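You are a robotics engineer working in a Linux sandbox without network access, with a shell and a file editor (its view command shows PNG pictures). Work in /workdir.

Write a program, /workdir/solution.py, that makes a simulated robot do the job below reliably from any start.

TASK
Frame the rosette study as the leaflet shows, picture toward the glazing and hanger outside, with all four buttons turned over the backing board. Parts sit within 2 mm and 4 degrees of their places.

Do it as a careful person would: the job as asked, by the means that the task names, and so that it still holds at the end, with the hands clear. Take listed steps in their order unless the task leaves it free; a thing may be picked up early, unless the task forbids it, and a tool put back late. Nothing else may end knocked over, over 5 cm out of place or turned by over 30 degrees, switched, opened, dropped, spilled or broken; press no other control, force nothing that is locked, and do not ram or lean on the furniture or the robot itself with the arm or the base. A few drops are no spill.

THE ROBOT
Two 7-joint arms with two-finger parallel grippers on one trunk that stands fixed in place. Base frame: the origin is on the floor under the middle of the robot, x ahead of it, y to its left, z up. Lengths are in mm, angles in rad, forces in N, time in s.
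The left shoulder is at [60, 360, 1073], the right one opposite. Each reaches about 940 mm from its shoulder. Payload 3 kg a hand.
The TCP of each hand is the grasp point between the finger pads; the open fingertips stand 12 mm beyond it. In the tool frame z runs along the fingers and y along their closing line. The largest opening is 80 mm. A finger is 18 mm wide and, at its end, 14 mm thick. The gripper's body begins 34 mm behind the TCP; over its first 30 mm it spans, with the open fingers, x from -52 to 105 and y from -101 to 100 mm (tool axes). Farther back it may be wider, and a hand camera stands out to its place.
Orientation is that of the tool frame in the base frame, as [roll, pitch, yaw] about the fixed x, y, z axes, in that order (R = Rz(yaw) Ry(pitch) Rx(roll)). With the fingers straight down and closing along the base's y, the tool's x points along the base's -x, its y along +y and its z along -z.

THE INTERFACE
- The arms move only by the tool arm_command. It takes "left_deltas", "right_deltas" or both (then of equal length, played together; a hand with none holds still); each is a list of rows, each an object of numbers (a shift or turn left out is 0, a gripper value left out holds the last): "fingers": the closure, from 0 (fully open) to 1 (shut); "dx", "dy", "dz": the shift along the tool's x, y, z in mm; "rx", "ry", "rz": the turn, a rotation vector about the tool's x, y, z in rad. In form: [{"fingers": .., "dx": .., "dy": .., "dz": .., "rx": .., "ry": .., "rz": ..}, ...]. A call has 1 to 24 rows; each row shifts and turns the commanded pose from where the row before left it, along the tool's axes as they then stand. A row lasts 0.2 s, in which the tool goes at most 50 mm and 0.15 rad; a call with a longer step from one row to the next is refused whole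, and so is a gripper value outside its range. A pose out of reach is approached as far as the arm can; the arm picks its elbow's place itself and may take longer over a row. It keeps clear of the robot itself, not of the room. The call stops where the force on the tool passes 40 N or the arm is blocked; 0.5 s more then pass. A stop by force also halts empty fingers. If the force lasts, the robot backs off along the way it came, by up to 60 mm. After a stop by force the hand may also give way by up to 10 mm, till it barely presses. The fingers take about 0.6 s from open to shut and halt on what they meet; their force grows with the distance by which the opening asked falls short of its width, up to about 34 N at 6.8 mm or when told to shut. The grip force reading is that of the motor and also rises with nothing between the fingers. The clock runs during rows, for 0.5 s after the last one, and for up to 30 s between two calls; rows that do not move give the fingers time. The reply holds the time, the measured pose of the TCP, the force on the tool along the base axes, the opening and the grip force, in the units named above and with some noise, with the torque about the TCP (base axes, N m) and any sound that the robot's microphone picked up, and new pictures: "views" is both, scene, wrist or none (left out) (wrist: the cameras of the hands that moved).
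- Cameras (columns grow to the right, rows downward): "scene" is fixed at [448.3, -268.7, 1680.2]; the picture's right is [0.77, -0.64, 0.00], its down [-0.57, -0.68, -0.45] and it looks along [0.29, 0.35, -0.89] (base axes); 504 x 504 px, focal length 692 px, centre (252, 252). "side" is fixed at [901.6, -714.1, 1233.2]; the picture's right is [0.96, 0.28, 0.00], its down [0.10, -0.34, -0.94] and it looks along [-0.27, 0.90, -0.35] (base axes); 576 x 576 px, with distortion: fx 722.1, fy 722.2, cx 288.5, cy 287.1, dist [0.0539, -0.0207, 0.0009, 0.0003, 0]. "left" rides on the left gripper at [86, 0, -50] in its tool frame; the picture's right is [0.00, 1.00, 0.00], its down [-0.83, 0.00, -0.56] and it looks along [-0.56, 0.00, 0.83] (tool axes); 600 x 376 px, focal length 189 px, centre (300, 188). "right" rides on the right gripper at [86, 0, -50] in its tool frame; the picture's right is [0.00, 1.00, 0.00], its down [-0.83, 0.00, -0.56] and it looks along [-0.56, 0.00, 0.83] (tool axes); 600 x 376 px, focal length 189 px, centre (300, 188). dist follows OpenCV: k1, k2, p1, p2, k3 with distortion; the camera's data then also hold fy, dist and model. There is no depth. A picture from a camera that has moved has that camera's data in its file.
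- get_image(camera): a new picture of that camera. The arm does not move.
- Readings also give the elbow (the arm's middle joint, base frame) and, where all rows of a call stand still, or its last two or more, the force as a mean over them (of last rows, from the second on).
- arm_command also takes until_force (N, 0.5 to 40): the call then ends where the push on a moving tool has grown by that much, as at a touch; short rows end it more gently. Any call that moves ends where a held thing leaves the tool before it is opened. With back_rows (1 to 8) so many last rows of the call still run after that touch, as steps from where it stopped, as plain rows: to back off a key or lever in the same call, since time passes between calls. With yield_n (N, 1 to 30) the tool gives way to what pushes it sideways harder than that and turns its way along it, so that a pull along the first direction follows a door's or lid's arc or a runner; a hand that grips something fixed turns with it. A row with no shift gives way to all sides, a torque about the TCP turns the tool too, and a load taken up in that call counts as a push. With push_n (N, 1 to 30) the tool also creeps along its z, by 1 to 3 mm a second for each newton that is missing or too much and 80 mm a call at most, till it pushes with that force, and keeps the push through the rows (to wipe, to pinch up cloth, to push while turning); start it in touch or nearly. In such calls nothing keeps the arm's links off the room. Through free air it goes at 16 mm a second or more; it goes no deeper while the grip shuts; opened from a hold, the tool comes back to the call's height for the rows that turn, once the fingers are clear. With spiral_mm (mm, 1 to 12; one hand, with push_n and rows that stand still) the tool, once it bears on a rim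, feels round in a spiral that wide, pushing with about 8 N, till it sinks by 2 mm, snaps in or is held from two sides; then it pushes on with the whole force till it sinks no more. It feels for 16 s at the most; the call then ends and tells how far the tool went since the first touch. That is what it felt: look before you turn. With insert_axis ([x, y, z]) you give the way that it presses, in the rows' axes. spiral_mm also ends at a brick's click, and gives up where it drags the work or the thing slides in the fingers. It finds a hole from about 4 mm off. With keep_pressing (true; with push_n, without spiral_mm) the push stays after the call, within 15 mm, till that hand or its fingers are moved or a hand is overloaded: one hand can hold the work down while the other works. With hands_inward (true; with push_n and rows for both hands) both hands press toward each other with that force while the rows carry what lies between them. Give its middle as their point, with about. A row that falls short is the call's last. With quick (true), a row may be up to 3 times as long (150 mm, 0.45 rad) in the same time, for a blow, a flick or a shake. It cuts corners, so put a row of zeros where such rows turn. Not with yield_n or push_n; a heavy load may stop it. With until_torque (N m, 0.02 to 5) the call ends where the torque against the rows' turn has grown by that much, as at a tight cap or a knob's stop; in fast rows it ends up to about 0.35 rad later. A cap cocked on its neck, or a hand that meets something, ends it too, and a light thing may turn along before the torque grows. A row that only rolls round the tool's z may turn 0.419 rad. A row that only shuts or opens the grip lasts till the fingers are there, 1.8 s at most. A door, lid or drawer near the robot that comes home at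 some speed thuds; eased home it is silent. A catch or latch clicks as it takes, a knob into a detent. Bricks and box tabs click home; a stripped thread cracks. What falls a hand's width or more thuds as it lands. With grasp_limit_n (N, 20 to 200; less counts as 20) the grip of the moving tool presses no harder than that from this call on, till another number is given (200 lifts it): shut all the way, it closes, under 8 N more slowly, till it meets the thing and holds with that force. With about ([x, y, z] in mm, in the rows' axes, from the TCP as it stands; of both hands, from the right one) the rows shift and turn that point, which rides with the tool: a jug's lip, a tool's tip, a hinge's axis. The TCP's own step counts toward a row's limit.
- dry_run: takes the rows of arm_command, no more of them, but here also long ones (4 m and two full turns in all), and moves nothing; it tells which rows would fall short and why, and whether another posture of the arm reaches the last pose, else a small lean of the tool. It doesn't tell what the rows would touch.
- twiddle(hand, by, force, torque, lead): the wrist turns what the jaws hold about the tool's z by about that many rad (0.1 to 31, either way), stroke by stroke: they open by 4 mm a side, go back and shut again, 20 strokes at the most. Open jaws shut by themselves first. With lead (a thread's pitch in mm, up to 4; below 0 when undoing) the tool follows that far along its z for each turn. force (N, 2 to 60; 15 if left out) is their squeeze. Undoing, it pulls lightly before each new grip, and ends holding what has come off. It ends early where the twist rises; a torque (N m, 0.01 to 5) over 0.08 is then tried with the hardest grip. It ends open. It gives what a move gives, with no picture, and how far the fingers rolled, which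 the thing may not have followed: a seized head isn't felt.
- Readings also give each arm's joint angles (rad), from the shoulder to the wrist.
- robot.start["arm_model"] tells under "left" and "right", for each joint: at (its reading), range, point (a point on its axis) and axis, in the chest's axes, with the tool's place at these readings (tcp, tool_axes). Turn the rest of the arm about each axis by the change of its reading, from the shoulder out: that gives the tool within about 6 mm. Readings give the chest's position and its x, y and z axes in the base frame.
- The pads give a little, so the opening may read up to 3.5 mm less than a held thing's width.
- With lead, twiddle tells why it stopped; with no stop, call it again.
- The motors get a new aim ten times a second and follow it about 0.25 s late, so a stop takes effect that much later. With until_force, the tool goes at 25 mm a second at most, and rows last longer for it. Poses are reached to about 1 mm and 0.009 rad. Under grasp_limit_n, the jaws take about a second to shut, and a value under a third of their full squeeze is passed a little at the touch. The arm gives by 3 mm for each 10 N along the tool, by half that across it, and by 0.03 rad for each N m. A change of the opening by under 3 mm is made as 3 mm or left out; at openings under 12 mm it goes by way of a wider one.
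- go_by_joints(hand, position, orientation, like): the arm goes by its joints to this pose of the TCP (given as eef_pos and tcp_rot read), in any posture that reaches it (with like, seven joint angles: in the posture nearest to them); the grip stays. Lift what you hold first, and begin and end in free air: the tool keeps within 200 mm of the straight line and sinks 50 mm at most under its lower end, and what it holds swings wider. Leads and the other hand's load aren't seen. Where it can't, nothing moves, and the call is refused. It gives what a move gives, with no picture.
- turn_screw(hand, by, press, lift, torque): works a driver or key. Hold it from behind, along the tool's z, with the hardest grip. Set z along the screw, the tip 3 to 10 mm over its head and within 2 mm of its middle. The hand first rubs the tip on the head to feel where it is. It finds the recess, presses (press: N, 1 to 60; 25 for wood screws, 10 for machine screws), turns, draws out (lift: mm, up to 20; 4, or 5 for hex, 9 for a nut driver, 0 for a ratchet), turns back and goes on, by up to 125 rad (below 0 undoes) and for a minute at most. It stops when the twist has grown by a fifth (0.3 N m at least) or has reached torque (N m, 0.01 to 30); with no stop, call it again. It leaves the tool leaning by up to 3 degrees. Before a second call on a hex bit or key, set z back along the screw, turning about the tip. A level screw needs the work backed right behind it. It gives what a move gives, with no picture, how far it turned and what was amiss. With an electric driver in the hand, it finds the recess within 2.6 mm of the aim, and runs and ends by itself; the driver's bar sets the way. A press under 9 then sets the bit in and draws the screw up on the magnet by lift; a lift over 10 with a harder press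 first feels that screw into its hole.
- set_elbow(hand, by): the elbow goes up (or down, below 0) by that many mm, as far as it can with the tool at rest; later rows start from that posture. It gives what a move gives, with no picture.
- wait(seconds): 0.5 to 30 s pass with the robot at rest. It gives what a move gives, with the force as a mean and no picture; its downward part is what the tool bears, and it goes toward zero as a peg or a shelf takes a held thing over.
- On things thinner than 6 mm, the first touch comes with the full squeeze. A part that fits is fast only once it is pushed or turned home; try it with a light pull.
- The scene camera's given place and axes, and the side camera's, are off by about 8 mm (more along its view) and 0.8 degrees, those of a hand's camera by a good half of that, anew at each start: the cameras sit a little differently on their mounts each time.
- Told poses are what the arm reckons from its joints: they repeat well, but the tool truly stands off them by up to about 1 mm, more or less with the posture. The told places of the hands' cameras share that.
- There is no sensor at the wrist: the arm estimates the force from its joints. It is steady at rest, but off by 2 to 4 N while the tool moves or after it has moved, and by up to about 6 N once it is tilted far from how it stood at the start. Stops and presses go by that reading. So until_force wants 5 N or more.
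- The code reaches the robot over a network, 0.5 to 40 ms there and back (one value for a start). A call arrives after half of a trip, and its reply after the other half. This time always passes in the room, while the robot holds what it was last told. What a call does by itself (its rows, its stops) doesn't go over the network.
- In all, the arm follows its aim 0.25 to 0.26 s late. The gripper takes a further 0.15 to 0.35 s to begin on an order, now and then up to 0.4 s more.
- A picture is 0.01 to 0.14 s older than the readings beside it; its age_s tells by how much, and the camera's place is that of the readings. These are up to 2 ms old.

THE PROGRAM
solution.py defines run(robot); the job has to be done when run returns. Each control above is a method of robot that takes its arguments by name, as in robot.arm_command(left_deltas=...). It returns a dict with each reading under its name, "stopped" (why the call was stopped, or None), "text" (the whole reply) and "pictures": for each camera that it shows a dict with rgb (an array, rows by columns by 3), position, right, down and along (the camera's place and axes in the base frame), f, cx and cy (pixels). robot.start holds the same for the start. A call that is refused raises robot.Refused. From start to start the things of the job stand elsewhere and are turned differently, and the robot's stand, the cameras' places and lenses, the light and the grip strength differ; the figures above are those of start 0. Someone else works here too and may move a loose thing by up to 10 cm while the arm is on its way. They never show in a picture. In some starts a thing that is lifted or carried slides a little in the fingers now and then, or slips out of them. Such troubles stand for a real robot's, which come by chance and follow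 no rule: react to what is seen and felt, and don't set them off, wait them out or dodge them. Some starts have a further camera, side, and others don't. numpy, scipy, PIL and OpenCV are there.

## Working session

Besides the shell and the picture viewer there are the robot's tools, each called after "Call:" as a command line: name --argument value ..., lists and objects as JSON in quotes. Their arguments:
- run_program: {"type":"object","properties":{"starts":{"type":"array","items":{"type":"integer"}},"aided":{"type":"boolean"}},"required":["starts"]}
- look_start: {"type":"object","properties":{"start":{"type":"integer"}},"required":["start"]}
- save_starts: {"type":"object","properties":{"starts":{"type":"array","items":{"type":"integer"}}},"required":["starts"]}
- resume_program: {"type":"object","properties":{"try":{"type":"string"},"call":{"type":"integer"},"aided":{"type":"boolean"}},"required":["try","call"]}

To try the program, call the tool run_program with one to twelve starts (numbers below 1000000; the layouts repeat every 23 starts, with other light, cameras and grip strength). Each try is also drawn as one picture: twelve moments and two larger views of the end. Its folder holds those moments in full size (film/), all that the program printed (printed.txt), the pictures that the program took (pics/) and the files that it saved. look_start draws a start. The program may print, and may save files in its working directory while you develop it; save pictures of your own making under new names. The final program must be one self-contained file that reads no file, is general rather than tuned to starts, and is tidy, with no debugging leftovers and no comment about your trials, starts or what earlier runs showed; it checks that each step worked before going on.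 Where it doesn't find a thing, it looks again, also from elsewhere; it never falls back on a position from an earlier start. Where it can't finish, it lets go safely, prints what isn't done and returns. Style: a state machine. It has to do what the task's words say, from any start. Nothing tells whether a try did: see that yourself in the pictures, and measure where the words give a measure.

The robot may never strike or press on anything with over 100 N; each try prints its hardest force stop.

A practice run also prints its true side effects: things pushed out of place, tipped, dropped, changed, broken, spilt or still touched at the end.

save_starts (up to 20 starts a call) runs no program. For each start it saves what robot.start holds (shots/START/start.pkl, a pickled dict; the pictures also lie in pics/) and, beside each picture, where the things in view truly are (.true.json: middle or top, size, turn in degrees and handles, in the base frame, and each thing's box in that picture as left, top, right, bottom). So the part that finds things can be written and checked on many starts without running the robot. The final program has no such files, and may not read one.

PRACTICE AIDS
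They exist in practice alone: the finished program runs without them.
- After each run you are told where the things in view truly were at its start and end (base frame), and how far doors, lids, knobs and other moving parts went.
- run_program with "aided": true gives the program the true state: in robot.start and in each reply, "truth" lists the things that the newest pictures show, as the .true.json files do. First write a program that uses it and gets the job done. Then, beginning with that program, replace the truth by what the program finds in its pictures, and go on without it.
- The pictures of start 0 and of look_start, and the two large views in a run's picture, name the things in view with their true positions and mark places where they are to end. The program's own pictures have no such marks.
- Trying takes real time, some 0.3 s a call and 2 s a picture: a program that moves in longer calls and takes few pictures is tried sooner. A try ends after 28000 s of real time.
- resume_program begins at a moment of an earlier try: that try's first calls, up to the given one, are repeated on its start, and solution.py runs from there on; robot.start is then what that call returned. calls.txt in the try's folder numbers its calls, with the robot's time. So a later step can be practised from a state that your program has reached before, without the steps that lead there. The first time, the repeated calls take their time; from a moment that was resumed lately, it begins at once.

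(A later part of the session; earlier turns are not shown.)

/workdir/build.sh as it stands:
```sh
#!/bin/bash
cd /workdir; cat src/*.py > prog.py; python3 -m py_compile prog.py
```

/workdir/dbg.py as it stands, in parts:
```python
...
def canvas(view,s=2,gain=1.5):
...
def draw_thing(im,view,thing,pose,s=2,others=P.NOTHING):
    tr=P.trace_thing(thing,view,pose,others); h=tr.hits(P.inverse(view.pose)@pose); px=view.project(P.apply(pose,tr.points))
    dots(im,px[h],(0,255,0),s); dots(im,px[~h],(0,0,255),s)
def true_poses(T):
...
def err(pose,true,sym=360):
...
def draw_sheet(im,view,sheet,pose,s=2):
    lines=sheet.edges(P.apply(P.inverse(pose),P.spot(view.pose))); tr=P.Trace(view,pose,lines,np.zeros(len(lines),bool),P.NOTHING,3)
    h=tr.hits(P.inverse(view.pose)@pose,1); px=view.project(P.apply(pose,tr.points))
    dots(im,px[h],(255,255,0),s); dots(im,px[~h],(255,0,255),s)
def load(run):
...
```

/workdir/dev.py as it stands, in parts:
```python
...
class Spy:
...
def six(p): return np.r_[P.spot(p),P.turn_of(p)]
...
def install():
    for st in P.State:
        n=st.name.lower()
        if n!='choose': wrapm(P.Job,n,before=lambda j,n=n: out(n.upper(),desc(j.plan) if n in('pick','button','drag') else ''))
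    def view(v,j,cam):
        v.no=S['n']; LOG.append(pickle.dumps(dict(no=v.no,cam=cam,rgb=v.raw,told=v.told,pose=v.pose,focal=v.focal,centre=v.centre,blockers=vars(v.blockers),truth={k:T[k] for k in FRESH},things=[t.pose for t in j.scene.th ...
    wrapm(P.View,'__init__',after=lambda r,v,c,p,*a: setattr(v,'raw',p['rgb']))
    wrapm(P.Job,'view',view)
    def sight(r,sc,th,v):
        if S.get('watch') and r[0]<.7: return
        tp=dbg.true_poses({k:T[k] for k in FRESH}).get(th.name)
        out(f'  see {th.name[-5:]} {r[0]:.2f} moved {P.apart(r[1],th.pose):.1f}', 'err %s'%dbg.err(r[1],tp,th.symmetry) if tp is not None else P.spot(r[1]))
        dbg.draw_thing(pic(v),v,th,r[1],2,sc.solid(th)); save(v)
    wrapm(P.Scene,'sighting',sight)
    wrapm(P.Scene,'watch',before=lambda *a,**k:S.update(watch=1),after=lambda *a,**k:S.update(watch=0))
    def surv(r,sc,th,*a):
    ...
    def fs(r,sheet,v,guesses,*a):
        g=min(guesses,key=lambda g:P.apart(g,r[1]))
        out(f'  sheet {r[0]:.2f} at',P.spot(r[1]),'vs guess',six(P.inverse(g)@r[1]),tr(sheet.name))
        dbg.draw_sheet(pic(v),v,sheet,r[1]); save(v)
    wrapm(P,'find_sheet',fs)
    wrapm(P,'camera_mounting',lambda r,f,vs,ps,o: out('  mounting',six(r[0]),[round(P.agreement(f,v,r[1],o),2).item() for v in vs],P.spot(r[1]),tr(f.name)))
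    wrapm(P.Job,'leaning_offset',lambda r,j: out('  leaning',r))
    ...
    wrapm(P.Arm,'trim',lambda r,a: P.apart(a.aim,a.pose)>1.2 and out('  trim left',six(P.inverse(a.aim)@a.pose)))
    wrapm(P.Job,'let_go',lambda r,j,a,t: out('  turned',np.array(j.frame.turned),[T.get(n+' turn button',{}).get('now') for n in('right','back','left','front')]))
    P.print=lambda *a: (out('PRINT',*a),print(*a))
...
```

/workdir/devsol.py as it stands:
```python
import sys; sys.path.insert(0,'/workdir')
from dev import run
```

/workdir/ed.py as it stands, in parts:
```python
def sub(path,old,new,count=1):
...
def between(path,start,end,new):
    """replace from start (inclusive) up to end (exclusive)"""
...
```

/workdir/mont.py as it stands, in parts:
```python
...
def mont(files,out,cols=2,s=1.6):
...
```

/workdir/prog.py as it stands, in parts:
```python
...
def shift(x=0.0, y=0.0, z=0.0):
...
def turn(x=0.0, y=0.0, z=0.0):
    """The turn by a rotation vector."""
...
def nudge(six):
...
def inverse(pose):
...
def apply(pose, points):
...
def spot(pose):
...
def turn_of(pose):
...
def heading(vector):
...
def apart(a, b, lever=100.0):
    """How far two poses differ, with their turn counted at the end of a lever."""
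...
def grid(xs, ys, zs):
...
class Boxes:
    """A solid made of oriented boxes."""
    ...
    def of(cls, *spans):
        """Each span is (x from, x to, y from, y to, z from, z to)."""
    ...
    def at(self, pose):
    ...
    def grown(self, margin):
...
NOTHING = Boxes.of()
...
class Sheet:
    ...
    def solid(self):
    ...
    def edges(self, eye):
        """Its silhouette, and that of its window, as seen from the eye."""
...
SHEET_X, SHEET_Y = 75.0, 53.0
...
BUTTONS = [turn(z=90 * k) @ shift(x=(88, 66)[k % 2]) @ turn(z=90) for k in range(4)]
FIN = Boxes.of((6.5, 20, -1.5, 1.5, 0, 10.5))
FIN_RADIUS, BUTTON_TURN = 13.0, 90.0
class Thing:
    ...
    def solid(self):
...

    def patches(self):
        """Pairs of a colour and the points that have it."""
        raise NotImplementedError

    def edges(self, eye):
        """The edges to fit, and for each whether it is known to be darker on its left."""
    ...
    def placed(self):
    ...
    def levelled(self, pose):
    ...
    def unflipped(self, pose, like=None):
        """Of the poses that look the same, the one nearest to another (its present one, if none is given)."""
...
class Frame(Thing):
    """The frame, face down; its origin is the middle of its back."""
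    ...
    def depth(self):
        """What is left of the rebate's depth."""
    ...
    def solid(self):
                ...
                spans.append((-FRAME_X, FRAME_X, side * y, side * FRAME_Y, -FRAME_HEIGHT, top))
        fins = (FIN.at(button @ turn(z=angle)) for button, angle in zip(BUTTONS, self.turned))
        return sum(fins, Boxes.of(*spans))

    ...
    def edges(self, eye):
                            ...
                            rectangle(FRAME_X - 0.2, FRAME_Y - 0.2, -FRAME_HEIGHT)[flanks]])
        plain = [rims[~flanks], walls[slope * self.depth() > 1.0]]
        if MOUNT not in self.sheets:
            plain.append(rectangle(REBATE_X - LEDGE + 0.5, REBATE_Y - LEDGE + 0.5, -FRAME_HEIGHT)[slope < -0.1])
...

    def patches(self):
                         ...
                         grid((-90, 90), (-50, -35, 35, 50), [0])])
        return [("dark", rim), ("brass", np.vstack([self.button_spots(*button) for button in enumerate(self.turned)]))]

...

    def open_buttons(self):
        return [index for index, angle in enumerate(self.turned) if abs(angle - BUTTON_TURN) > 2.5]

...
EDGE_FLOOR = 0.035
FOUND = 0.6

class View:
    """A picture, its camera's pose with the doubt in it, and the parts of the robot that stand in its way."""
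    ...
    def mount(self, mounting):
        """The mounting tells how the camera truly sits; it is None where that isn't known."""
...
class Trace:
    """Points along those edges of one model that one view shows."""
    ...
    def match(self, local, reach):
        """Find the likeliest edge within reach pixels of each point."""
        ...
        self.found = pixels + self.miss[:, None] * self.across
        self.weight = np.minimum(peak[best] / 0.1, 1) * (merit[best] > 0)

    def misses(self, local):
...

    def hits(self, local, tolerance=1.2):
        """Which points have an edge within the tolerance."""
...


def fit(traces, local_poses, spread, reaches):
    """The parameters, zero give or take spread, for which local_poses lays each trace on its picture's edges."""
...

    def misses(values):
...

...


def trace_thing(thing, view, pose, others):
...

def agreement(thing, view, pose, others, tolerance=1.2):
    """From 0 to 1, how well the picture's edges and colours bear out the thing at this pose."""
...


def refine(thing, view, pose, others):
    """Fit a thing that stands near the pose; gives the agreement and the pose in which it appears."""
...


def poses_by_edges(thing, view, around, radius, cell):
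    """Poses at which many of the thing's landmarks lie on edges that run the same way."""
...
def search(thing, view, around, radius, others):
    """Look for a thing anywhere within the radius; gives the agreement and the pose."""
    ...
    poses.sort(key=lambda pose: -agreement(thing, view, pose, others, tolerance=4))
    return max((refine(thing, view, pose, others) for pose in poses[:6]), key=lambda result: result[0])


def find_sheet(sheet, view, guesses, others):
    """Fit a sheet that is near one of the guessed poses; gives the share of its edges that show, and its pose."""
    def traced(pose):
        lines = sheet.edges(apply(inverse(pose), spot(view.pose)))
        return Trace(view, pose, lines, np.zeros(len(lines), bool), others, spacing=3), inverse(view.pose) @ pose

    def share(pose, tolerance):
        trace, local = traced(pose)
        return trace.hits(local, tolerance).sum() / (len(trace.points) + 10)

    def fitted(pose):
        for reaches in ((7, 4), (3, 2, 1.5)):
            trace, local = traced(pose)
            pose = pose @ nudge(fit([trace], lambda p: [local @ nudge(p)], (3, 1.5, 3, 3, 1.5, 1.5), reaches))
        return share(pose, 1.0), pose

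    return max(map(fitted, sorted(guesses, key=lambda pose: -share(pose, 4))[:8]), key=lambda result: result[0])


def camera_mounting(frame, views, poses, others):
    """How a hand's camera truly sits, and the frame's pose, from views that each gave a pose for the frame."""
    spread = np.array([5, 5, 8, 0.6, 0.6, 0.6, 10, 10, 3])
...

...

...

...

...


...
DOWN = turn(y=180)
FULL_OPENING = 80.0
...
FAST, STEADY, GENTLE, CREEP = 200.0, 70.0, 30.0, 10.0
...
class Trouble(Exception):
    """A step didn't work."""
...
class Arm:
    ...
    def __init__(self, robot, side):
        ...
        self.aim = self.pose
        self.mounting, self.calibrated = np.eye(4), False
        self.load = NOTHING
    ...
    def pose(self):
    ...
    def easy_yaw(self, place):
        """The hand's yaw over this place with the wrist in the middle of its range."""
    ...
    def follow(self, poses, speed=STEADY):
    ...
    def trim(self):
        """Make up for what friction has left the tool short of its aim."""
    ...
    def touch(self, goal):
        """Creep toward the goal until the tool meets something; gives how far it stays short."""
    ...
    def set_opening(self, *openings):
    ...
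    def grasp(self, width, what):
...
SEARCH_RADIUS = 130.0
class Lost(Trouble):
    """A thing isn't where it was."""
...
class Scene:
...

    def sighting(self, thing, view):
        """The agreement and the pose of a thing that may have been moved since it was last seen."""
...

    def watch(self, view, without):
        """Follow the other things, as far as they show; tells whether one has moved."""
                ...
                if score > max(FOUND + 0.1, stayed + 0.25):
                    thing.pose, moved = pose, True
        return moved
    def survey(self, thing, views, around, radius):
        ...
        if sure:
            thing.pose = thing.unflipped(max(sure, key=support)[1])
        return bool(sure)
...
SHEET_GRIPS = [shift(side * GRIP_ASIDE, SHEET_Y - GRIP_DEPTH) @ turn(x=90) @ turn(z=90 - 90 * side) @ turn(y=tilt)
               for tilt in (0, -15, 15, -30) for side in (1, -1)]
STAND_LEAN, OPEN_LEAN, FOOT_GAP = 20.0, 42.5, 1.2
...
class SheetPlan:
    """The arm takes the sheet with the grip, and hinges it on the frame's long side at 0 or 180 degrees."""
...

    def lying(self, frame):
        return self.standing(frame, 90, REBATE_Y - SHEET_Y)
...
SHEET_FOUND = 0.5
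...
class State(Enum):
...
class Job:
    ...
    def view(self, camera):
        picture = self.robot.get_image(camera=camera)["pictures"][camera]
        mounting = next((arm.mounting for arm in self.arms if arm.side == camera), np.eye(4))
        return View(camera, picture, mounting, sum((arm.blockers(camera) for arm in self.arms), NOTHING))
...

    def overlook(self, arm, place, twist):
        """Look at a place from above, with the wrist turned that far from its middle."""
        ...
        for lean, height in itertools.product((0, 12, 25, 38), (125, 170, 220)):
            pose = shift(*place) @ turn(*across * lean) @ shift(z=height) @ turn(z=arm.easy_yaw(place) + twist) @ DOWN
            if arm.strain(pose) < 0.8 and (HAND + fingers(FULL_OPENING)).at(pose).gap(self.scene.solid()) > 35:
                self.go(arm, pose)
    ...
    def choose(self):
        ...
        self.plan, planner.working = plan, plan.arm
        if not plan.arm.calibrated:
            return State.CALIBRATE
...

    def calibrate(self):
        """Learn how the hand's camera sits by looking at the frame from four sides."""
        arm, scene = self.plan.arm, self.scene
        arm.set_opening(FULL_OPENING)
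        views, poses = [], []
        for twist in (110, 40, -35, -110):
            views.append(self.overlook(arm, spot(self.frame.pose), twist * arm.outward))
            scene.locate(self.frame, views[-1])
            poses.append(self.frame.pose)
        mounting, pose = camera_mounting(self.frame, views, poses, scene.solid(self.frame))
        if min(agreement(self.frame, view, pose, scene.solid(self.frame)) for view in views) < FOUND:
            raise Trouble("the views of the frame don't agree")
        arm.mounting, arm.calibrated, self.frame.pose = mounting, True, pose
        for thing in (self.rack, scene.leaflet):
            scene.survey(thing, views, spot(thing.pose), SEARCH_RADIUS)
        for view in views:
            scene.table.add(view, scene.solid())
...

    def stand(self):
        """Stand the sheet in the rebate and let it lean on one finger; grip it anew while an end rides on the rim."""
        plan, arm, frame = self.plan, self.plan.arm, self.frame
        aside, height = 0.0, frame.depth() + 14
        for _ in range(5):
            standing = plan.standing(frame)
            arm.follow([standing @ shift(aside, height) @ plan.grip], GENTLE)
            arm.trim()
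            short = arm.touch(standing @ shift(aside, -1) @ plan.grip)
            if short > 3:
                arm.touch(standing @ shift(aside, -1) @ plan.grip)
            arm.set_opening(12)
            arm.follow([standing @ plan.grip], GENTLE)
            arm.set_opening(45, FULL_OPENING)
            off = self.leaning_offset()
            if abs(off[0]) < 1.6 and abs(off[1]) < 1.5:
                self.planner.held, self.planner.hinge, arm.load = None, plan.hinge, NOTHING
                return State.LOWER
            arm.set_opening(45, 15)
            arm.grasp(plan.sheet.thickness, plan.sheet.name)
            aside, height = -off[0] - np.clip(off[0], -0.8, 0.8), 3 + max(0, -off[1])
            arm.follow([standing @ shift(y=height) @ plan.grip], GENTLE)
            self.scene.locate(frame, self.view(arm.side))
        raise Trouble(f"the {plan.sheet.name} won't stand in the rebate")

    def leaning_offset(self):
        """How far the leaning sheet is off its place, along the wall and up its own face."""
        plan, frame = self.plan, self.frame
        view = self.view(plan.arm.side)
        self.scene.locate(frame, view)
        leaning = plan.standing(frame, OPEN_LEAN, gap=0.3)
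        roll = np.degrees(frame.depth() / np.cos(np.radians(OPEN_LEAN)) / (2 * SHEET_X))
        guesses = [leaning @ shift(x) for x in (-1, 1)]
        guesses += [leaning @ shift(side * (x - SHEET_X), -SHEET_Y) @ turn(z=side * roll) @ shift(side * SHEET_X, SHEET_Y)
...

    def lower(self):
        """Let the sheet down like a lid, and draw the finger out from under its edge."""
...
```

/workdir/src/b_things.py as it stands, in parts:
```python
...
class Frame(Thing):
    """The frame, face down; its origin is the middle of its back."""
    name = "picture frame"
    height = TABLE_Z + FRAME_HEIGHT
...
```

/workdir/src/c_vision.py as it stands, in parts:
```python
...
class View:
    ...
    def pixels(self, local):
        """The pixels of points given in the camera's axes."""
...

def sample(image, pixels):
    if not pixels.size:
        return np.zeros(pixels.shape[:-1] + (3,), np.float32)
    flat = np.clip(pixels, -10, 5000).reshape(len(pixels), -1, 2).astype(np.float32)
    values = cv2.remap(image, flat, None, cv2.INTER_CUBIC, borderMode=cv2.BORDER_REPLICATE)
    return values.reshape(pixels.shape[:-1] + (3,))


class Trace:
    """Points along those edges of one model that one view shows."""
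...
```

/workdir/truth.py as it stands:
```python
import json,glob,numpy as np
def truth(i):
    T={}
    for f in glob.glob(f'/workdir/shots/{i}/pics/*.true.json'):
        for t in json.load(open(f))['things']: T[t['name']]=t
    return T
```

```bash
cd /workdir && python3 - <<'EOF'
from ed import *
between('c','def sample(','class Trace','''def sample(image, pixels):
    count = pixels.size // 2
    sheet = np.resize(np.clip(pixels, -10, 5000).astype(np.float32), (count // 256 + 1, 256, 2))
    values = cv2.remap(image, sheet, None, cv2.INTER_CUBIC, borderMode=cv2.BORDER_REPLICATE)
    return values.reshape(-1, 3)[:count].reshape(pixels.shape[:-1] + (3,))


'''.replace('sheet','block'))
EOF
./build.sh; python3 b7.py
```

```text
010_start19#286 0.86 (true 0.94) [-0.1  3.2 -0.4  0.4]
10scene 0.45 (true 0.86) [  76.3 -156.2    4.1   54.8]
32scene 0.94 (true 0.95) [-1.  -2.1 -7.7  0.1]
1.2261068185170492 [83.7 91.3 93.8]
```

```bash
cd /workdir && cat > b8.py <<'EOF'
import numpy as np, pickle,time,cv2
import prog as P, dbg, mont
np.set_printoptions(precision=1,suppress=True,linewidth=190)
fr=P.Frame(); S=pickle.load(open('v/set.pkl','rb')); ims=[]; t0=time.time(); A=[]; rng=np.random.default_rng(0); n=0
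for name,pic,bl,p in S:
    v=P.View('x',pic,None,P.Boxes(**bl))
    if name=='10scene':
        im=dbg.canvas(v); dbg.draw_thing(im,v,fr,p); ims.append(im)
    if '#' not in name: continue
    lv=fr.levelled(p); v.pose=lv@P.inverse(p)@v.pose; v.doubt=.02
    R=[P.refine(fr,v,lv@P.shift(*rng.normal(0,2.5,2))@P.turn(z=rng.normal(0,1)),P.NOTHING) for _ in range(10)]; n+=10
    s,b=max(R,key=lambda r:r[0]); bad=[r for r in R if P.apart(r[1],b)>1]
    if bad:
        print(name,'%.2f'%s,len(bad),'%.2f'%bad[0][0],dbg.err(bad[0][1],b,180),P.apply(P.inverse(b),P.spot(v.pose)))
        if len(bad)>1: im=dbg.canvas(v); dbg.draw_thing(im,v,fr,bad[0][1]); ims.append(im)
print((time.time()-t0)/n); mont.mont(ims[-4:],'v/a.jpg',2,.7)
EOF
python3 b8.py
```

```text
010_start19#15 0.93 1 0.71 [-4.7 -0.  -0.   0. ] [ 89.    3.9 177.7]
010_start19#18 0.85 1 0.47 [-8.5  0.  -0.  -0. ] [ 16.9  84.8 178.1]
010_start19#21 0.94 3 0.72 [-2.1  0.2  0.1  0.1] [-97.2  40.8  95.4]
010_start19#24 0.94 1 0.58 [-6.   0.   0.1 -0. ] [-45.9  77.  106.7]
010_start19#27 0.91 5 0.90 [ 0.   0.7  0.2 -0.3] [58.8 42.2 87.2]
010_start19#30 0.96 3 0.43 [-0.   9.7 -0.   0. ] [-19.1  14.4 163.2]
010_start19#55 0.96 4 0.96 [ 2.6 -0.   0.1  0. ] [120.1  -4.3 106.7]
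010_start19#210 0.93 1 0.68 [-2.8  0.5 -0.2 -0.3] [ 83.8 -67.2 101.2]
010_start19#248 0.95 1 0.52 [ -0.1 -14.4   0.   -0.1] [-51.5 -63.3 129.8]
010_start19#286 0.94 5 0.78 [-0.   3.6 -0.1 -0. ] [-24.8 -74.9 105.6]
010_start19#295 0.91 1 0.76 [ 3.9  0.2 -0.3 -0. ] [ -85.8 -103.8   78.4]
010_start19#298 0.95 1 0.69 [ 4.8  0.  -0.1 -0. ] [ -86.4 -126.1  127.8]
010_start10#21 0.82 2 0.77 [-2.   0.2  0.2 -0. ] [-103.    27.7   92.2]
010_start10#30 0.88 9 0.86 [-0.1 -0.5 -0.1  0.3] [62.4 38.1 82.6]
010_start10#45 0.92 3 0.83 [-1.5 -0.  -0.1  0. ] [111.2 -29.2  99.6]
010_start10#48 0.82 2 0.76 [ 0.9 -0.   0.1  0.1] [111.9 -20.3 128.7]
010_start10#57 0.86 7 0.84 [-0.4  0.8 -0.1 -0.5] [-75.3 -37.8 127.2]
010_start10#63 0.90 2 0.82 [1.  0.5 0.1 1. ] [ 39.5 -62.4 100.2]
010_start10#66 0.87 1 0.41 [ 5.   0.  -0.2 -0. ] [-83.3 -56.1 114.7]
0.020358452142453663
```

View /workdir/v/a.jpg

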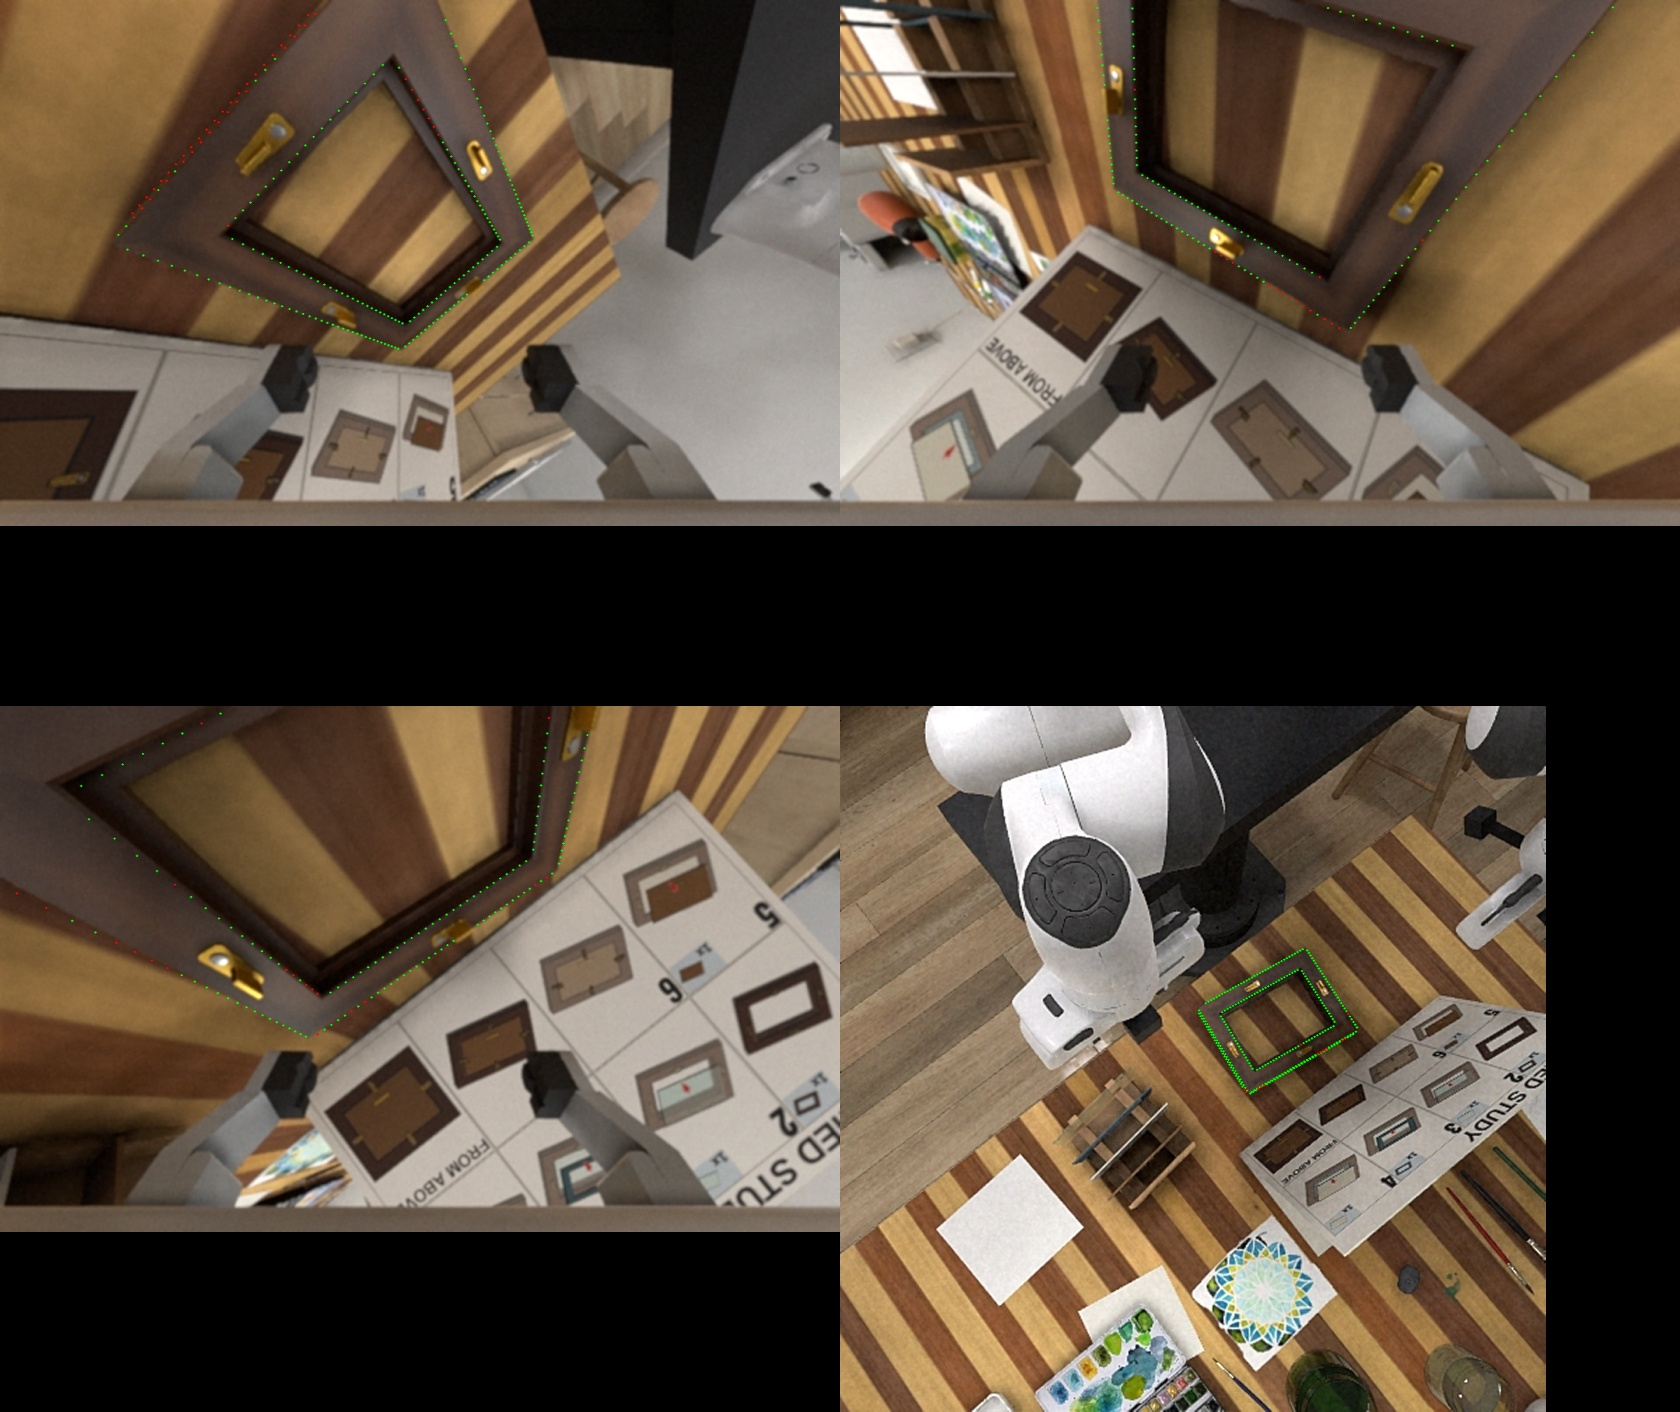

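```bash
cd /workdir && cat > b9.py <<'EOF'
import numpy as np, pickle
import prog as P, dbg
from scipy.optimize import least_squares
np.set_printoptions(precision=2,suppress=True,linewidth=190)
L=pickle.load(open('v/b3.pkl','rb')); VV=[dbg.load('010_start10'),dbg.load('010_start19')]; fr=P.Frame(); rows=[]
for r,no,local in L:
    v=VV[r][no]; pose=v.pose@local; eye=P.spot(P.inverse(local))
    for k,b in enumerate(P.BUTTONS):
        e=P.apply(P.inverse(b),eye)
        for s in(-1,1):
            facing=s*e[1]>4.5; z=0 if facing else 1.5
            t=P.Trace(v,pose@b,np.array([[[-4,4.5*s,z],[19,4.5*s,z]]]),np.zeros(1,bool),P.FIN.grown(1).at(pose@b),2)
            if len(t.points)<3: continue
            t.match(local@b,2); m=t.misses(local@b); k1=t.misses(local@b@P.shift(y=s))-m
            rows+=[(k,s,(s*e[1]-4.5)/e[2],z,4.5-mm/kk,abs(kk)) for mm,kk,w in zip(m,k1,t.weight) if w>.5]
R=np.array(rows); y0=R[:,4]-R[:,2]*R[:,3]   # apparent half width at z=0
for lo,hi in zip([-2,-1.2,-.8,-.4,-.15,0,.15,.4],[-1.2,-.8,-.4,-.15,0,.15,.4,2]):
    for s in(-1,1):
        m=(R[:,2]>lo)&(R[:,2]<=hi)&(R[:,1]==s)
        if m.sum()>5: print(lo,hi,s,m.sum(),'slope %.2f'%R[m,2].mean(),np.percentile(y0[m],[10,50,90]))
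EOF
python3 b9.py
```

```text
-2 -1.2 -1 101 slope -1.51 [7.43 8.2  9.17]
-1.2 -0.8 -1 83 slope -0.98 [6.13 7.25 7.94]
-0.8 -0.4 -1 134 slope -0.58 [5.02 6.06 7.03]
-0.8 -0.4 1 17 slope -0.51 [5.32 5.54 5.83]
-0.4 -0.15 -1 99 slope -0.28 [4.27 5.25 5.99]
-0.4 -0.15 1 43 slope -0.24 [4.05 4.91 5.5 ]
-0.15 0 -1 85 slope -0.07 [4.   4.66 5.21]
-0.15 0 1 95 slope -0.08 [3.73 4.43 5.38]
0 0.15 -1 86 slope 0.09 [3.52 4.17 4.83]
0 0.15 1 75 slope 0.05 [3.56 4.19 5.08]
0.15 0.4 -1 35 slope 0.30 [3.31 3.98 4.47]
0.15 0.4 1 292 slope 0.30 [3.16 3.86 4.59]
0.4 2 -1 29 slope 0.48 [3.31 4.05 4.65]
0.4 2 1 793 slope 0.98 [1.87 3.35 4.45]
```

```bash
cd /workdir && sed -i 's/abs(kk)) for mm,kk,w in zip(m,k1,t.weight)/abs(kk),x) for mm,kk,w,x in zip(m,k1,t.weight,t.points[:,0])/; s/z=0 if facing else 1.5/z=1 if facing else 2.5/' b9.py && python3 - <<'EOF'
exec(open('/workdir/b9.py').read().split('for lo,hi')[0])
for n,m in(('near',R[:,2]>0),('far',R[:,2]<0)):
    f=lambda p:(p[0]+p[1]*R[m,6]-p[2]*R[m,2]-y0[m])*np.minimum(R[m,5],1)
    r=least_squares(f,[4,0,1],loss='soft_l1',f_scale=.2); print(n,r.x*[1,10,1],np.median(abs(r.fun)),[round(np.median(r.fun[R[m,6]==x]),2).item() for x in np.unique(R[:,6])])
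EOF
```

```text
near [ 4.46 -0.28  1.47] 0.37866214968477585 [0.08, 0.04, 0.05, 0.04, 0.01, 0.03, 0.03, -0.07, 0.03, 0.12]
far [ 4.76 -0.52  2.59] 0.3092942963287335 [0.05, 0.04, 0.06, 0.01, -0.08, -0.05, 0.09, 0.13, 0.09, 0.08]
```

```bash
cd /workdir && python3 - <<'EOF'
exec(open('/workdir/b9.py').read().split('for lo,hi')[0])
res=y0-(4.6-.04*R[:,6]-np.where(R[:,2]>0,1.5,2.6)*R[:,2])
for k in range(4):
    for s in(-1,1):
        for n,m in(('near',R[:,2]>0),('far',R[:,2]<0)):
            m=m&(R[:,0]==k)&(R[:,1]==s)&(R[:,5]>.6)
            if m.sum()>10: print(k,s,n,m.sum(),np.percentile(res[m&(R[:,6]<5)],[25,50,75]),np.percentile(res[m&(R[:,6]>5)],[25,50,75]))
EOF
```

```text
0 -1 near 27 [-0.54 -0.05  0.01] [-0.41 -0.27 -0.2 ]
0 -1 far 124 [0.17 0.37 0.51] [0.2  0.38 0.69]
0 1 near 222 [-0.69 -0.38  0.26] [-0.64  0.02  0.41]
0 1 far 40 [-0.13  0.14  0.28] [-0.5  -0.23  0.  ]
1 -1 near 20 [-0.46  0.07  0.49] [-0.76  0.07  0.61]
1 -1 far 122 [0.08 0.46 0.69] [0.43 0.55 0.79]
1 1 near 297 [-0.57 -0.15  0.21] [-0.71 -0.22  0.11]
1 1 far 25 [-0.37  0.16  0.92] [-0.68  0.06  0.76]
2 -1 near 20 [0.03 0.2  0.28] [-0.01  0.13  0.2 ]
2 -1 far 99 [-0.3  -0.01  0.2 ] [-0.7  -0.25 -0.03]
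2 1 near 259 [-0.28 -0.09  0.58] [-0.12  0.45  1.  ]
2 1 far 37 [0.02 0.07 0.16] [-0.16 -0.07  0.04]
3 -1 near 90 [-0.27  0.    0.23] [-0.24  0.16  0.52]
3 -1 far 98 [-0.34 -0.2   0.11] [-0.2   0.08  0.31]
3 1 near 258 [-0.29 -0.11  0.36] [-0.28  0.02  0.64]
3 1 far 69 [-0.33 -0.21  0.1 ] [-0.46 -0.26  0.21]
```

```bash
cd /workdir && python3 - <<'EOF'
from truth import truth
import numpy as np, prog as P, dbg
np.set_printoptions(precision=2,suppress=True)
D={};N=[]
for i in range(40):
    T=truth(i); tp=dbg.true_poses(T).get('picture frame')
    if tp is None: continue
    for n in('right','back','left','front'):
        t=T.get(n+' turn button')
        if t: D.setdefault(n,[]).append(P.apply(P.inverse(tp),t['pivot'])); N.append(t['now'])
for n,d in D.items(): print(n,np.mean(d,0),np.std(d,0),len(d))
print(set(N))
exec(open('/workdir/b9.py').read().split('for lo,hi')[0].replace('abs(kk),x)','abs(kk),x,r,no)'))
res=y0-(4.6-.04*R[:,6]-np.where(R[:,2]>0,1.5,2.6)*R[:,2])
for r in(0,1):
  for k in range(4):
    print(r,k,[np.percentile(res[m],[25,50,75]) for s in(-1,1) for m in [(R[:,7]==r)&(R[:,0]==k)&(R[:,1]==s)&(R[:,5]>.8)]])
EOF
```

```text
right [88.13 -0.11  0.  ] [0.34 0.62 0.  ] 40
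back [ 0.06 65.85  0.  ] [0.5  0.39 0.  ] 40
left [-87.83  -0.08   0.  ] [0.38 0.7  0.  ] 40
front [  0.05 -66.17   0.  ] [0.5  0.38 0.  ] 40
{0.0}
0 0 [array([-0.14,  0.22,  0.38]), array([-0.66, -0.18,  0.28])]
0 1 [array([-0.26,  0.43,  0.71]), array([-0.48, -0.17,  0.14])]
0 2 [array([-0.52, -0.19,  0.23]), array([-0.24,  0.08,  0.74])]
0 3 [array([-0.32,  0.07,  0.37]), array([-0.26, -0.01,  0.4 ])]
1 0 [array([0.1 , 0.38, 0.62]), array([-0.61, -0.1 ,  0.23])]
1 1 [array([0.41, 0.53, 0.57]), array([-0.68, -0.38,  0.11])]
1 2 [array([-0.13, -0.01,  0.12]), array([-0.19,  0.04,  0.42])]
1 3 [array([-0.21,  0.02,  0.41]), array([-0.3 , -0.1 ,  0.47])]
```

```bash
cd /workdir && python3 - <<'EOF'
from ed import *
sub('b','''        plain = [rims[~flanks], walls[slope * self.depth() > 1.0]]
''','''        plain = [rims[~flanks], walls[slope * self.depth() > 1.0]] + [self.button_edges(eye)] * 3
''')
sub('b','''    def patches(self):
        rim =''','''    def button_edges(self, eye):
        lines = []
        for pose, side in itertools.product(self.button_poses(), (-1, 1)):
            z = 1.5 if side * apply(inverse(pose), eye)[1] > 4.5 else 2.6
            lines.append(apply(pose, [[-3, side * 4.7, z], [19, side * 3.85, z]]))
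        return np.array(lines)

    def patches(self):
        rim =''')
between('b','        return [("dark", rim)','    def open_buttons','''        return [("dark", rim), ("brass", np.vstack([apply(pose, BUTTON_SPOTS) for pose in self.button_poses()]))]

    def button_poses(self):
        return [button @ turn(z=angle) for button, angle in zip(BUTTONS, self.turned)]

''')
sub('b','''        fins = (FIN.at(button @ turn(z=angle)) for button, angle in zip(BUTTONS, self.turned))
        return sum(fins, Boxes.of(*spans))''','''        return sum((FIN.at(pose) for pose in self.button_poses()), Boxes.of(*spans))''')
sub('b','FIN = Boxes','BUTTON_SPOTS = grid((7, 12, 17), (-1.5, 1.5), [2.5])\nFIN = Boxes')
sub('c','''        self.weight = np.minimum(peak[best] / 0.1, 1) * (merit[best] > 0)
''','''        pixels_per_mm = self.view.focal / apply(local, self.points)[:, 2]
        self.weight = np.minimum(peak[best] / 0.1, 1) * (merit[best] > 0) * 2 / (1 + pixels_per_mm ** 2)
''')
between('c','def refine(','def poses_by_edges','''def refine(thing, view, pose, others, stages=((8, 5), (3, 2, 1.5))):
    """Fit a thing that stands near the pose; gives the agreement and the pose in which it appears."""
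    spread = (20, 20, *view.doubt * np.array([4, 0.3, 0.3]), 10)
    for reaches in stages:
        local = inverse(view.pose) @ pose
        pose = pose @ nudge(fit([trace_thing(thing, view, pose, others)], lambda p: [local @ nudge(p)], spread, reaches))
    return agreement(thing, view, pose, others), pose


def polish(thing, view, pose, others):
    """Fit again from all around the pose, in case one edge has been taken for its neighbour."""
    return best_of(refine(thing, view, pose @ shift(*step), others, [(3, 2, 1.5, 1.5)])
                   for step in grid((0, -3, 3), (0, -3, 3), [0]))


def best_of(results):
    return max(results, key=lambda result: result[0])


''')
sub('c','return max((refine(thing, view, pose, others) for pose in poses[:6]), key=lambda result: result[0])','return best_of(refine(thing, view, pose, others) for pose in poses[:6])')
between('c','    def hits(','def fit(','''    def hits(self, local, tolerance):
        """From 0 to 1 for each point, how near it lies to an edge."""
        self.match(local, np.ceil(tolerance))
        return (self.weight > 0) * np.maximum(0, 1 - (self.miss / tolerance) ** 2)


''')
sub('c','others, tolerance=1.2)','others, tolerance=1.8)')
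EOF
sed -i 's/h=tr.hits(P.inverse(view.pose)@pose);/h=tr.hits(P.inverse(view.pose)@pose,1.8)>.7;/; s/h=tr.hits(P.inverse(view.pose)@pose,1);/h=tr.hits(P.inverse(view.pose)@pose,1.8)>.8;/' dbg.py
./build.sh; sed -i 's/R=\[P.refine(fr,v,lv@P.shift(\*rng.normal(0,2.5,2))@P.turn(z=rng.normal(0,1)),P.NOTHING) for _ in range(10)\]; n+=10/R=[P.polish(fr,v,P.refine(fr,v,lv@P.shift(*rng.normal(0,2.5,2))@P.turn(z=rng.normal(0,1)),P.NOTHING)[1],P.NOTHING) for _ in range(10)]; n+=10/' b8.py; python3 b8.py
cat > b10.py <<'EOF'
import numpy as np, pickle
import prog as P, dbg
np.set_printoptions(precision=2,suppress=True,linewidth=190)
L=pickle.load(open('v/b3.pkl','rb')); VV=[dbg.load('010_start10'),dbg.load('010_start19')]; fr=P.Frame(); E=[];A=[]
for r,no,local in L:
    v=VV[r][no]; pose=v.pose@local; v.doubt=.02
    s,p=P.polish(fr,v,P.refine(fr,v,pose@P.shift(2,-2),P.NOTHING)[1],P.NOTHING); E.append(dbg.err(p,pose)); A.append(s)
print(np.std(E,0),abs(np.array(E)).max(0),np.percentile(A,[0,10,50]))
EOF
python3 b10.py
```

```text
010_start19#18 0.87 1 0.51 [-8.5 -0.1 -0.1 -0. ] [ 16.9  84.7 178.1]
010_start19#24 0.93 1 0.69 [-5.2  0.   0.  -0.1] [-45.9  77.1 106.7]
010_start19#30 0.94 3 0.48 [ 0.3  9.1 -0.  -0.3] [-19.   14.4 163.1]
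010_start19#55 0.93 1 0.68 [-6.6 -0.   0.1  0. ] [120.   -4.4 106.7]
010_start19#210 0.90 1 0.89 [-0.4 -0.1 -0.2 -0.4] [ 83.1 -68.1 101.1]
010_start19#248 0.93 1 0.55 [ 0.1 -6.4 -0.   0. ] [-51.1 -63.5 129.7]
010_start2#12 0.89 1 0.51 [-8.6 -0.  -0.   0.1] [ 14.8 -84.5 167.1]
010_start10#30 0.85 3 0.84 [ 0.2  0.5  0.2 -0.3] [62.7 38.4 82.7]
010_start10#57 0.85 1 0.42 [-6.7  0.2  0.   0.1] [-74.9 -37.9 127.2]
0.17986196209402644
[0.34 0.33 0.09 0.09] [0.75 0.75 0.36 0.28] [0.72 0.83 0.9 ]
```

```bash
cd /workdir && python3 - <<'EOF'
from ed import *
between('c','def find_sheet(','def camera_mounting','''def find_sheet(sheet, view, guesses, others):
    """Fit a sheet whose foot is as high as in one of the guesses; gives how well its edges show, and its pose."""
    def traced(pose):
        lines = sheet.edges(apply(inverse(pose), spot(view.pose)))
        return Trace(view, pose, lines, np.zeros(len(lines), bool), others, spacing=3), inverse(view.pose) @ pose

    def share(pose, tolerance):
        trace, local = traced(pose)
        return trace.hits(local, tolerance).sum() / (len(trace.points) + 10)

    def fitted(pose):
        foot = shift(*apply(pose, [0, -SHEET_Y, 0])) @ turn(z=heading(pose[:, 0]))
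        local, rest = inverse(view.pose) @ foot, inverse(foot) @ pose
        change = fit(traced(pose)[:1], lambda p: [local @ nudge(p) @ rest], (2, 2, 0.2, 3, 0.1, 1.5), (6, 4, 3, 2, 1.5))
        pose = foot @ nudge(change) @ rest
        return share(pose, 1.2), pose

    return best_of(map(fitted, sorted(guesses, key=lambda pose: -share(pose, 6))[:12]))


''')
between('e','    def sighting(','    def watch(','''    def sighting(self, thing, view, hidden_by=NOTHING):
        """The agreement and the apparent pose of a thing that may have been moved since it was last seen."""
        others = self.solid(thing) + hidden_by
        score, pose = polish(thing, view, thing.pose, others)
        if score < 0.85:
            _, rough = search(thing, view, spot(thing.pose), SEARCH_RADIUS, others)
            moved_score, moved_pose = polish(thing, view, thing.unflipped(rough), others)
            if moved_score > score + 0.02:
                return moved_score, moved_pose
        return score, pose

    def locate(self, thing, view, hidden_by=NOTHING):
        """Measure the thing; gives how far it is from where it was thought to be."""
        score, pose = self.sighting(thing, view, hidden_by)
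        if score < FOUND:
            raise Lost(f"the {thing.name} isn't in sight")
        moved, thing.pose = apart(thing.pose, pose), thing.levelled(pose)
        return moved

''')
sub('e','thing.pose, moved = pose, True','thing.pose, moved = thing.levelled(pose), True')
sub('e','thing.pose = thing.unflipped(max(sure, key=support)[1])','thing.pose = thing.levelled(thing.unflipped(max(sure, key=support)[1]))')
sub('c','FOUND = 0.6','FOUND = 0.55')
sub('d','self.mounting, self.calibrated = np.eye(4), False','self.mounting = None')
sub('g','if arm.side == camera), np.eye(4))','if arm.side == camera), None)')
sub('g','if not plan.arm.calibrated:','if plan.arm.mounting is None:')
sub('g','def overlook(self, arm, place, twist):','def overlook(self, arm, place, twist, aside=0):')
sub('g','''            pose = shift(*place) @ turn(*across * lean) @ shift(z=height) @ turn(z=arm.easy_yaw(place) + twist) @ DOWN
''','''            pose = shift(*place) @ turn(*across * lean) @ turn(z=arm.easy_yaw(place) + twist) @ shift(0, aside, height) @ DOWN
''')
between('g','    def calibrate(','        for thing in (self.rack, scene.leaflet)','''    def calibrate(self):
        """Learn how the hand's camera sits by looking at the frame from four sides."""
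        arm, scene, frame = self.plan.arm, self.scene, self.frame
        arm.set_opening(FULL_OPENING)
        views, poses = [], []
        for twist, aside in ((110, 40), (40, -40), (-35, 40), (-110, -40)):
            view = self.overlook(arm, spot(frame.pose), twist * arm.outward, aside)
            score, pose = scene.sighting(frame, view)
            if score < FOUND:
                raise Lost(f"the {frame.name} isn't in sight")
            views, poses, frame.pose = views + [view], poses + [pose], frame.levelled(pose)
        mounting, pose = camera_mounting(frame, views, poses, scene.solid(frame))
        if apart(mounting, np.eye(4)) > 25 or min(agreement(frame, view, pose, scene.solid(frame)) for view in views) < FOUND:
            raise Trouble("the views of the frame don't agree")
        arm.mounting, frame.pose = mounting, pose
''')
between('g','    def stand(','    def lower(','''    def stand(self):
        """Stand the sheet in the rebate and let it lean on one finger; grip it anew while an end rides on the rim."""
        plan, arm, frame = self.plan, self.plan.arm, self.frame
        aside, height = 0.0, frame.depth() + 14
        for _ in range(6):
            standing = plan.standing(frame)
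            arm.follow([standing @ shift(aside, height) @ plan.grip], GENTLE)
            arm.trim()
            short = arm.touch(standing @ shift(aside, -1) @ plan.grip)
            arm.set_opening(12)
            arm.follow([standing @ plan.grip], GENTLE)
            arm.set_opening(45, FULL_OPENING)
            along, inward, raised = self.leaning_offset()
            if abs(along) < 2.2 and raised < 1.2:
                self.planner.held, self.planner.hinge, arm.load = None, plan.hinge, NOTHING
                return State.LOWER
            arm.set_opening(45, 15)
            arm.grasp(plan.sheet.thickness, plan.sheet.name)
            aside, height = -along, 3
            arm.follow([standing @ shift(y=height) @ plan.grip], GENTLE)
        raise Trouble(f"the {plan.sheet.name} won't stand in the rebate")

    def leaning_offset(self):
        """Where the middle of the leaning sheet's foot is: along the wall, toward it, and over the ledge."""
        plan, frame = self.plan, self.frame
        view = self.view(plan.arm.side)
        self.scene.locate(frame, view, plan.sheet.solid().grown(3).at(plan.standing(frame, OPEN_LEAN)))
        share, pose = find_sheet(plan.sheet, view, plan.leanings(frame), frame.placed().grown(-1))
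        if share < SHEET_FOUND:
            raise Trouble(f"the {plan.sheet.name} doesn't lean on the finger")
        return apply(inverse(plan.wall(frame)) @ pose, [0, -SHEET_Y, plan.sheet.thickness / 2])

''')
sub('f','''    def lying(self''','''    def leanings(self, frame):
        """Poses in which the sheet may lean on the open finger: down in the rebate, or with an end on the rim."""
        wall = self.wall(frame)
        roll = np.degrees((frame.depth() - 0.4) / (2 * SHEET_X))
        feet = [np.eye(4), shift(y=-2.5), shift(0, 3, frame.depth())]
        feet += [shift(side * (x - SHEET_X)) @ turn(y=-side * roll) @ shift(side * SHEET_X)
                 for side in (-1, 1) for x in range(3, 24, 3)]
        return [wall @ foot @ inverse(wall) @ self.standing(frame, OPEN_LEAN + more, gap=0.5)
                for foot in feet for more in (-1.5, 1.5)]

    def lying(self''')
EOF
./build.sh
cat > s1.py <<'EOF'
import numpy as np, cv2, pickle, sys
import prog as P, dbg, mont
np.set_printoptions(precision=1,suppress=True,linewidth=190)
VV=dbg.load('009_start16'); fr=P.Frame(); V=[VV[n] for n in(9,12,15,18)]
tp=VV[22].scene.frame.pose
for v in V: v.mount(None)
m,pl=P.camera_mounting(fr,V,[P.refine(fr,v,tp,P.NOTHING)[1] for v in V],P.NOTHING); print(P.spot(m),P.turn_of(m),P.spot(pl))
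plan=P.SheetPlan(None,P.PANE,P.SHEET_GRIPS[0],180)
for n in(39,49,61,73,84):
    v=VV[n]; v.mount(m); sc=v.scene; fr=sc.frame; fr.pose=pl
    sc.locate(fr,v,plan.sheet.solid().grown(3).at(plan.standing(fr,P.OPEN_LEAN))); W=P.inverse(plan.wall(fr)); t=v.d['truth'][plan.sheet.name]
    G=plan.leanings(fr); print(n,P.spot(fr.pose),v.d['truth']['picture frame']['centre'],t['centre'],t['yaw'],t['tilt'],t['foot_top_z'])
    for nm,g in(('flat',G[:4]),('rim',G[4:6]),('-',G[6:20]),('+',G[20:])):
        s,p=P.find_sheet(plan.sheet,v,g,fr.placed().grown(-1)); print('   ',nm,'%.2f'%s,P.apply(W@p,[0,-53,1]),P.spot(p))
EOF
python3 s1.py
```

```text
[ 1.7 -6.2 -1.4] [-0.3  0.1  0.4] [506.5 162.  778. ]
39 [507.2 161.4 778. ] [507.0, 163.0, 769.0] [522.0, 170.0, 815.0] -87.0 47 [772.0, 857.0]
    flat 0.46 [ 0.1  0.3 -0. ] [520.5 161.7 800.9]
    rim 0.64 [-3.2 -1.7 10.6] [523.6 165.2 817. ]
    - 0.66 [-12.   -1.9   5.1] [524.3 170.2 812.3]
    + 0.40 [-0.7 -1.9  5.2] [522.2 166.2 810.4]
49 [507.5 161.4 778. ] [507.0, 163.0, 769.0] [523.0, 163.0, 812.0] -87.0 47 [767.0, 857.0]
    flat 0.60 [-3.7 -0.4  0.1] [522.4 166.  803.7]
    rim 0.57 [ 0.8 -2.  10.6] [523.5 161.4 816.8]
    - 0.75 [-3.4 -2.4  5.2] [523.7 162.3 811.9]
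    + 0.41 [ 6.1 -1.2  5.1] [522.4 158.6 809.4]
61 [507.6 161.5 778. ] [507.0, 163.0, 769.0] [521.0, 165.0, 813.0] -85.0 48 [767.0, 859.0]
    flat 0.50 [-5.4 -2.5  0. ] [521.9 166.5 805.3]
    rim 0.51 [ 0.7 -1.9 10.6] [522.9 161.3 816.1]
    - 0.76 [-6.6 -4.6  5.3] [522.1 164.2 812.3]
    + 0.38 [ 4.5 -4.4  5.2] [524.8 160.6 814.4]
73 [507.4 161.1 778. ] [508.0, 163.0, 769.0] [523.0, 161.0, 808.0] -86.0 49 [767.0, 849.0]
    flat 0.77 [-0.6 -4.3  0.2] [522.6 160.9 807.7]
    rim 0.41 [-0.7 -2.2 10.7] [525.  162.3 818.5]
    - 0.42 [-3.  -2.9  5.1] [524.3 162.2 812.9]
    + 0.47 [10.  -2.1  5.2] [524.7 154.1 812.4]
84 [507.8 163.9 778. ] [508.0, 165.0, 769.0] [525.0, 166.0, 807.0] -87.0 47 [767.0, 847.0]
    flat 0.81 [-0.6 -1.3  0.2] [524.9 165.1 806.8]
    rim 0.49 [-0.2 -2.2 10.7] [526.2 164.8 819.1]
    - 0.60 [-2.7 -2.5  5.1] [525.1 164.9 812.8]
    + 0.46 [ 0.9 -1.7  5.2] [525.3 165.8 812.4]
```

```bash
cd /workdir && python3 - <<'EOF'
from ed import *
sub('g','aside, height = -along, 3','aside, height = -along - np.clip(along, -1, 1), 3')
sub('dev.py','def sight(r,sc,th,v):','def sight(r,sc,th,v,hb=P.NOTHING):')
sub('dev.py','sc.solid(th)); save','sc.solid(th)+hb); save')
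sub('dev.py',"P.spot(r[1]),'vs guess',six(P.inverse(g)@r[1]),tr","P.spot(r[1]),tr")
EOF
./build.sh; cp devsol.py solution.py
```

```text
(no output)
```

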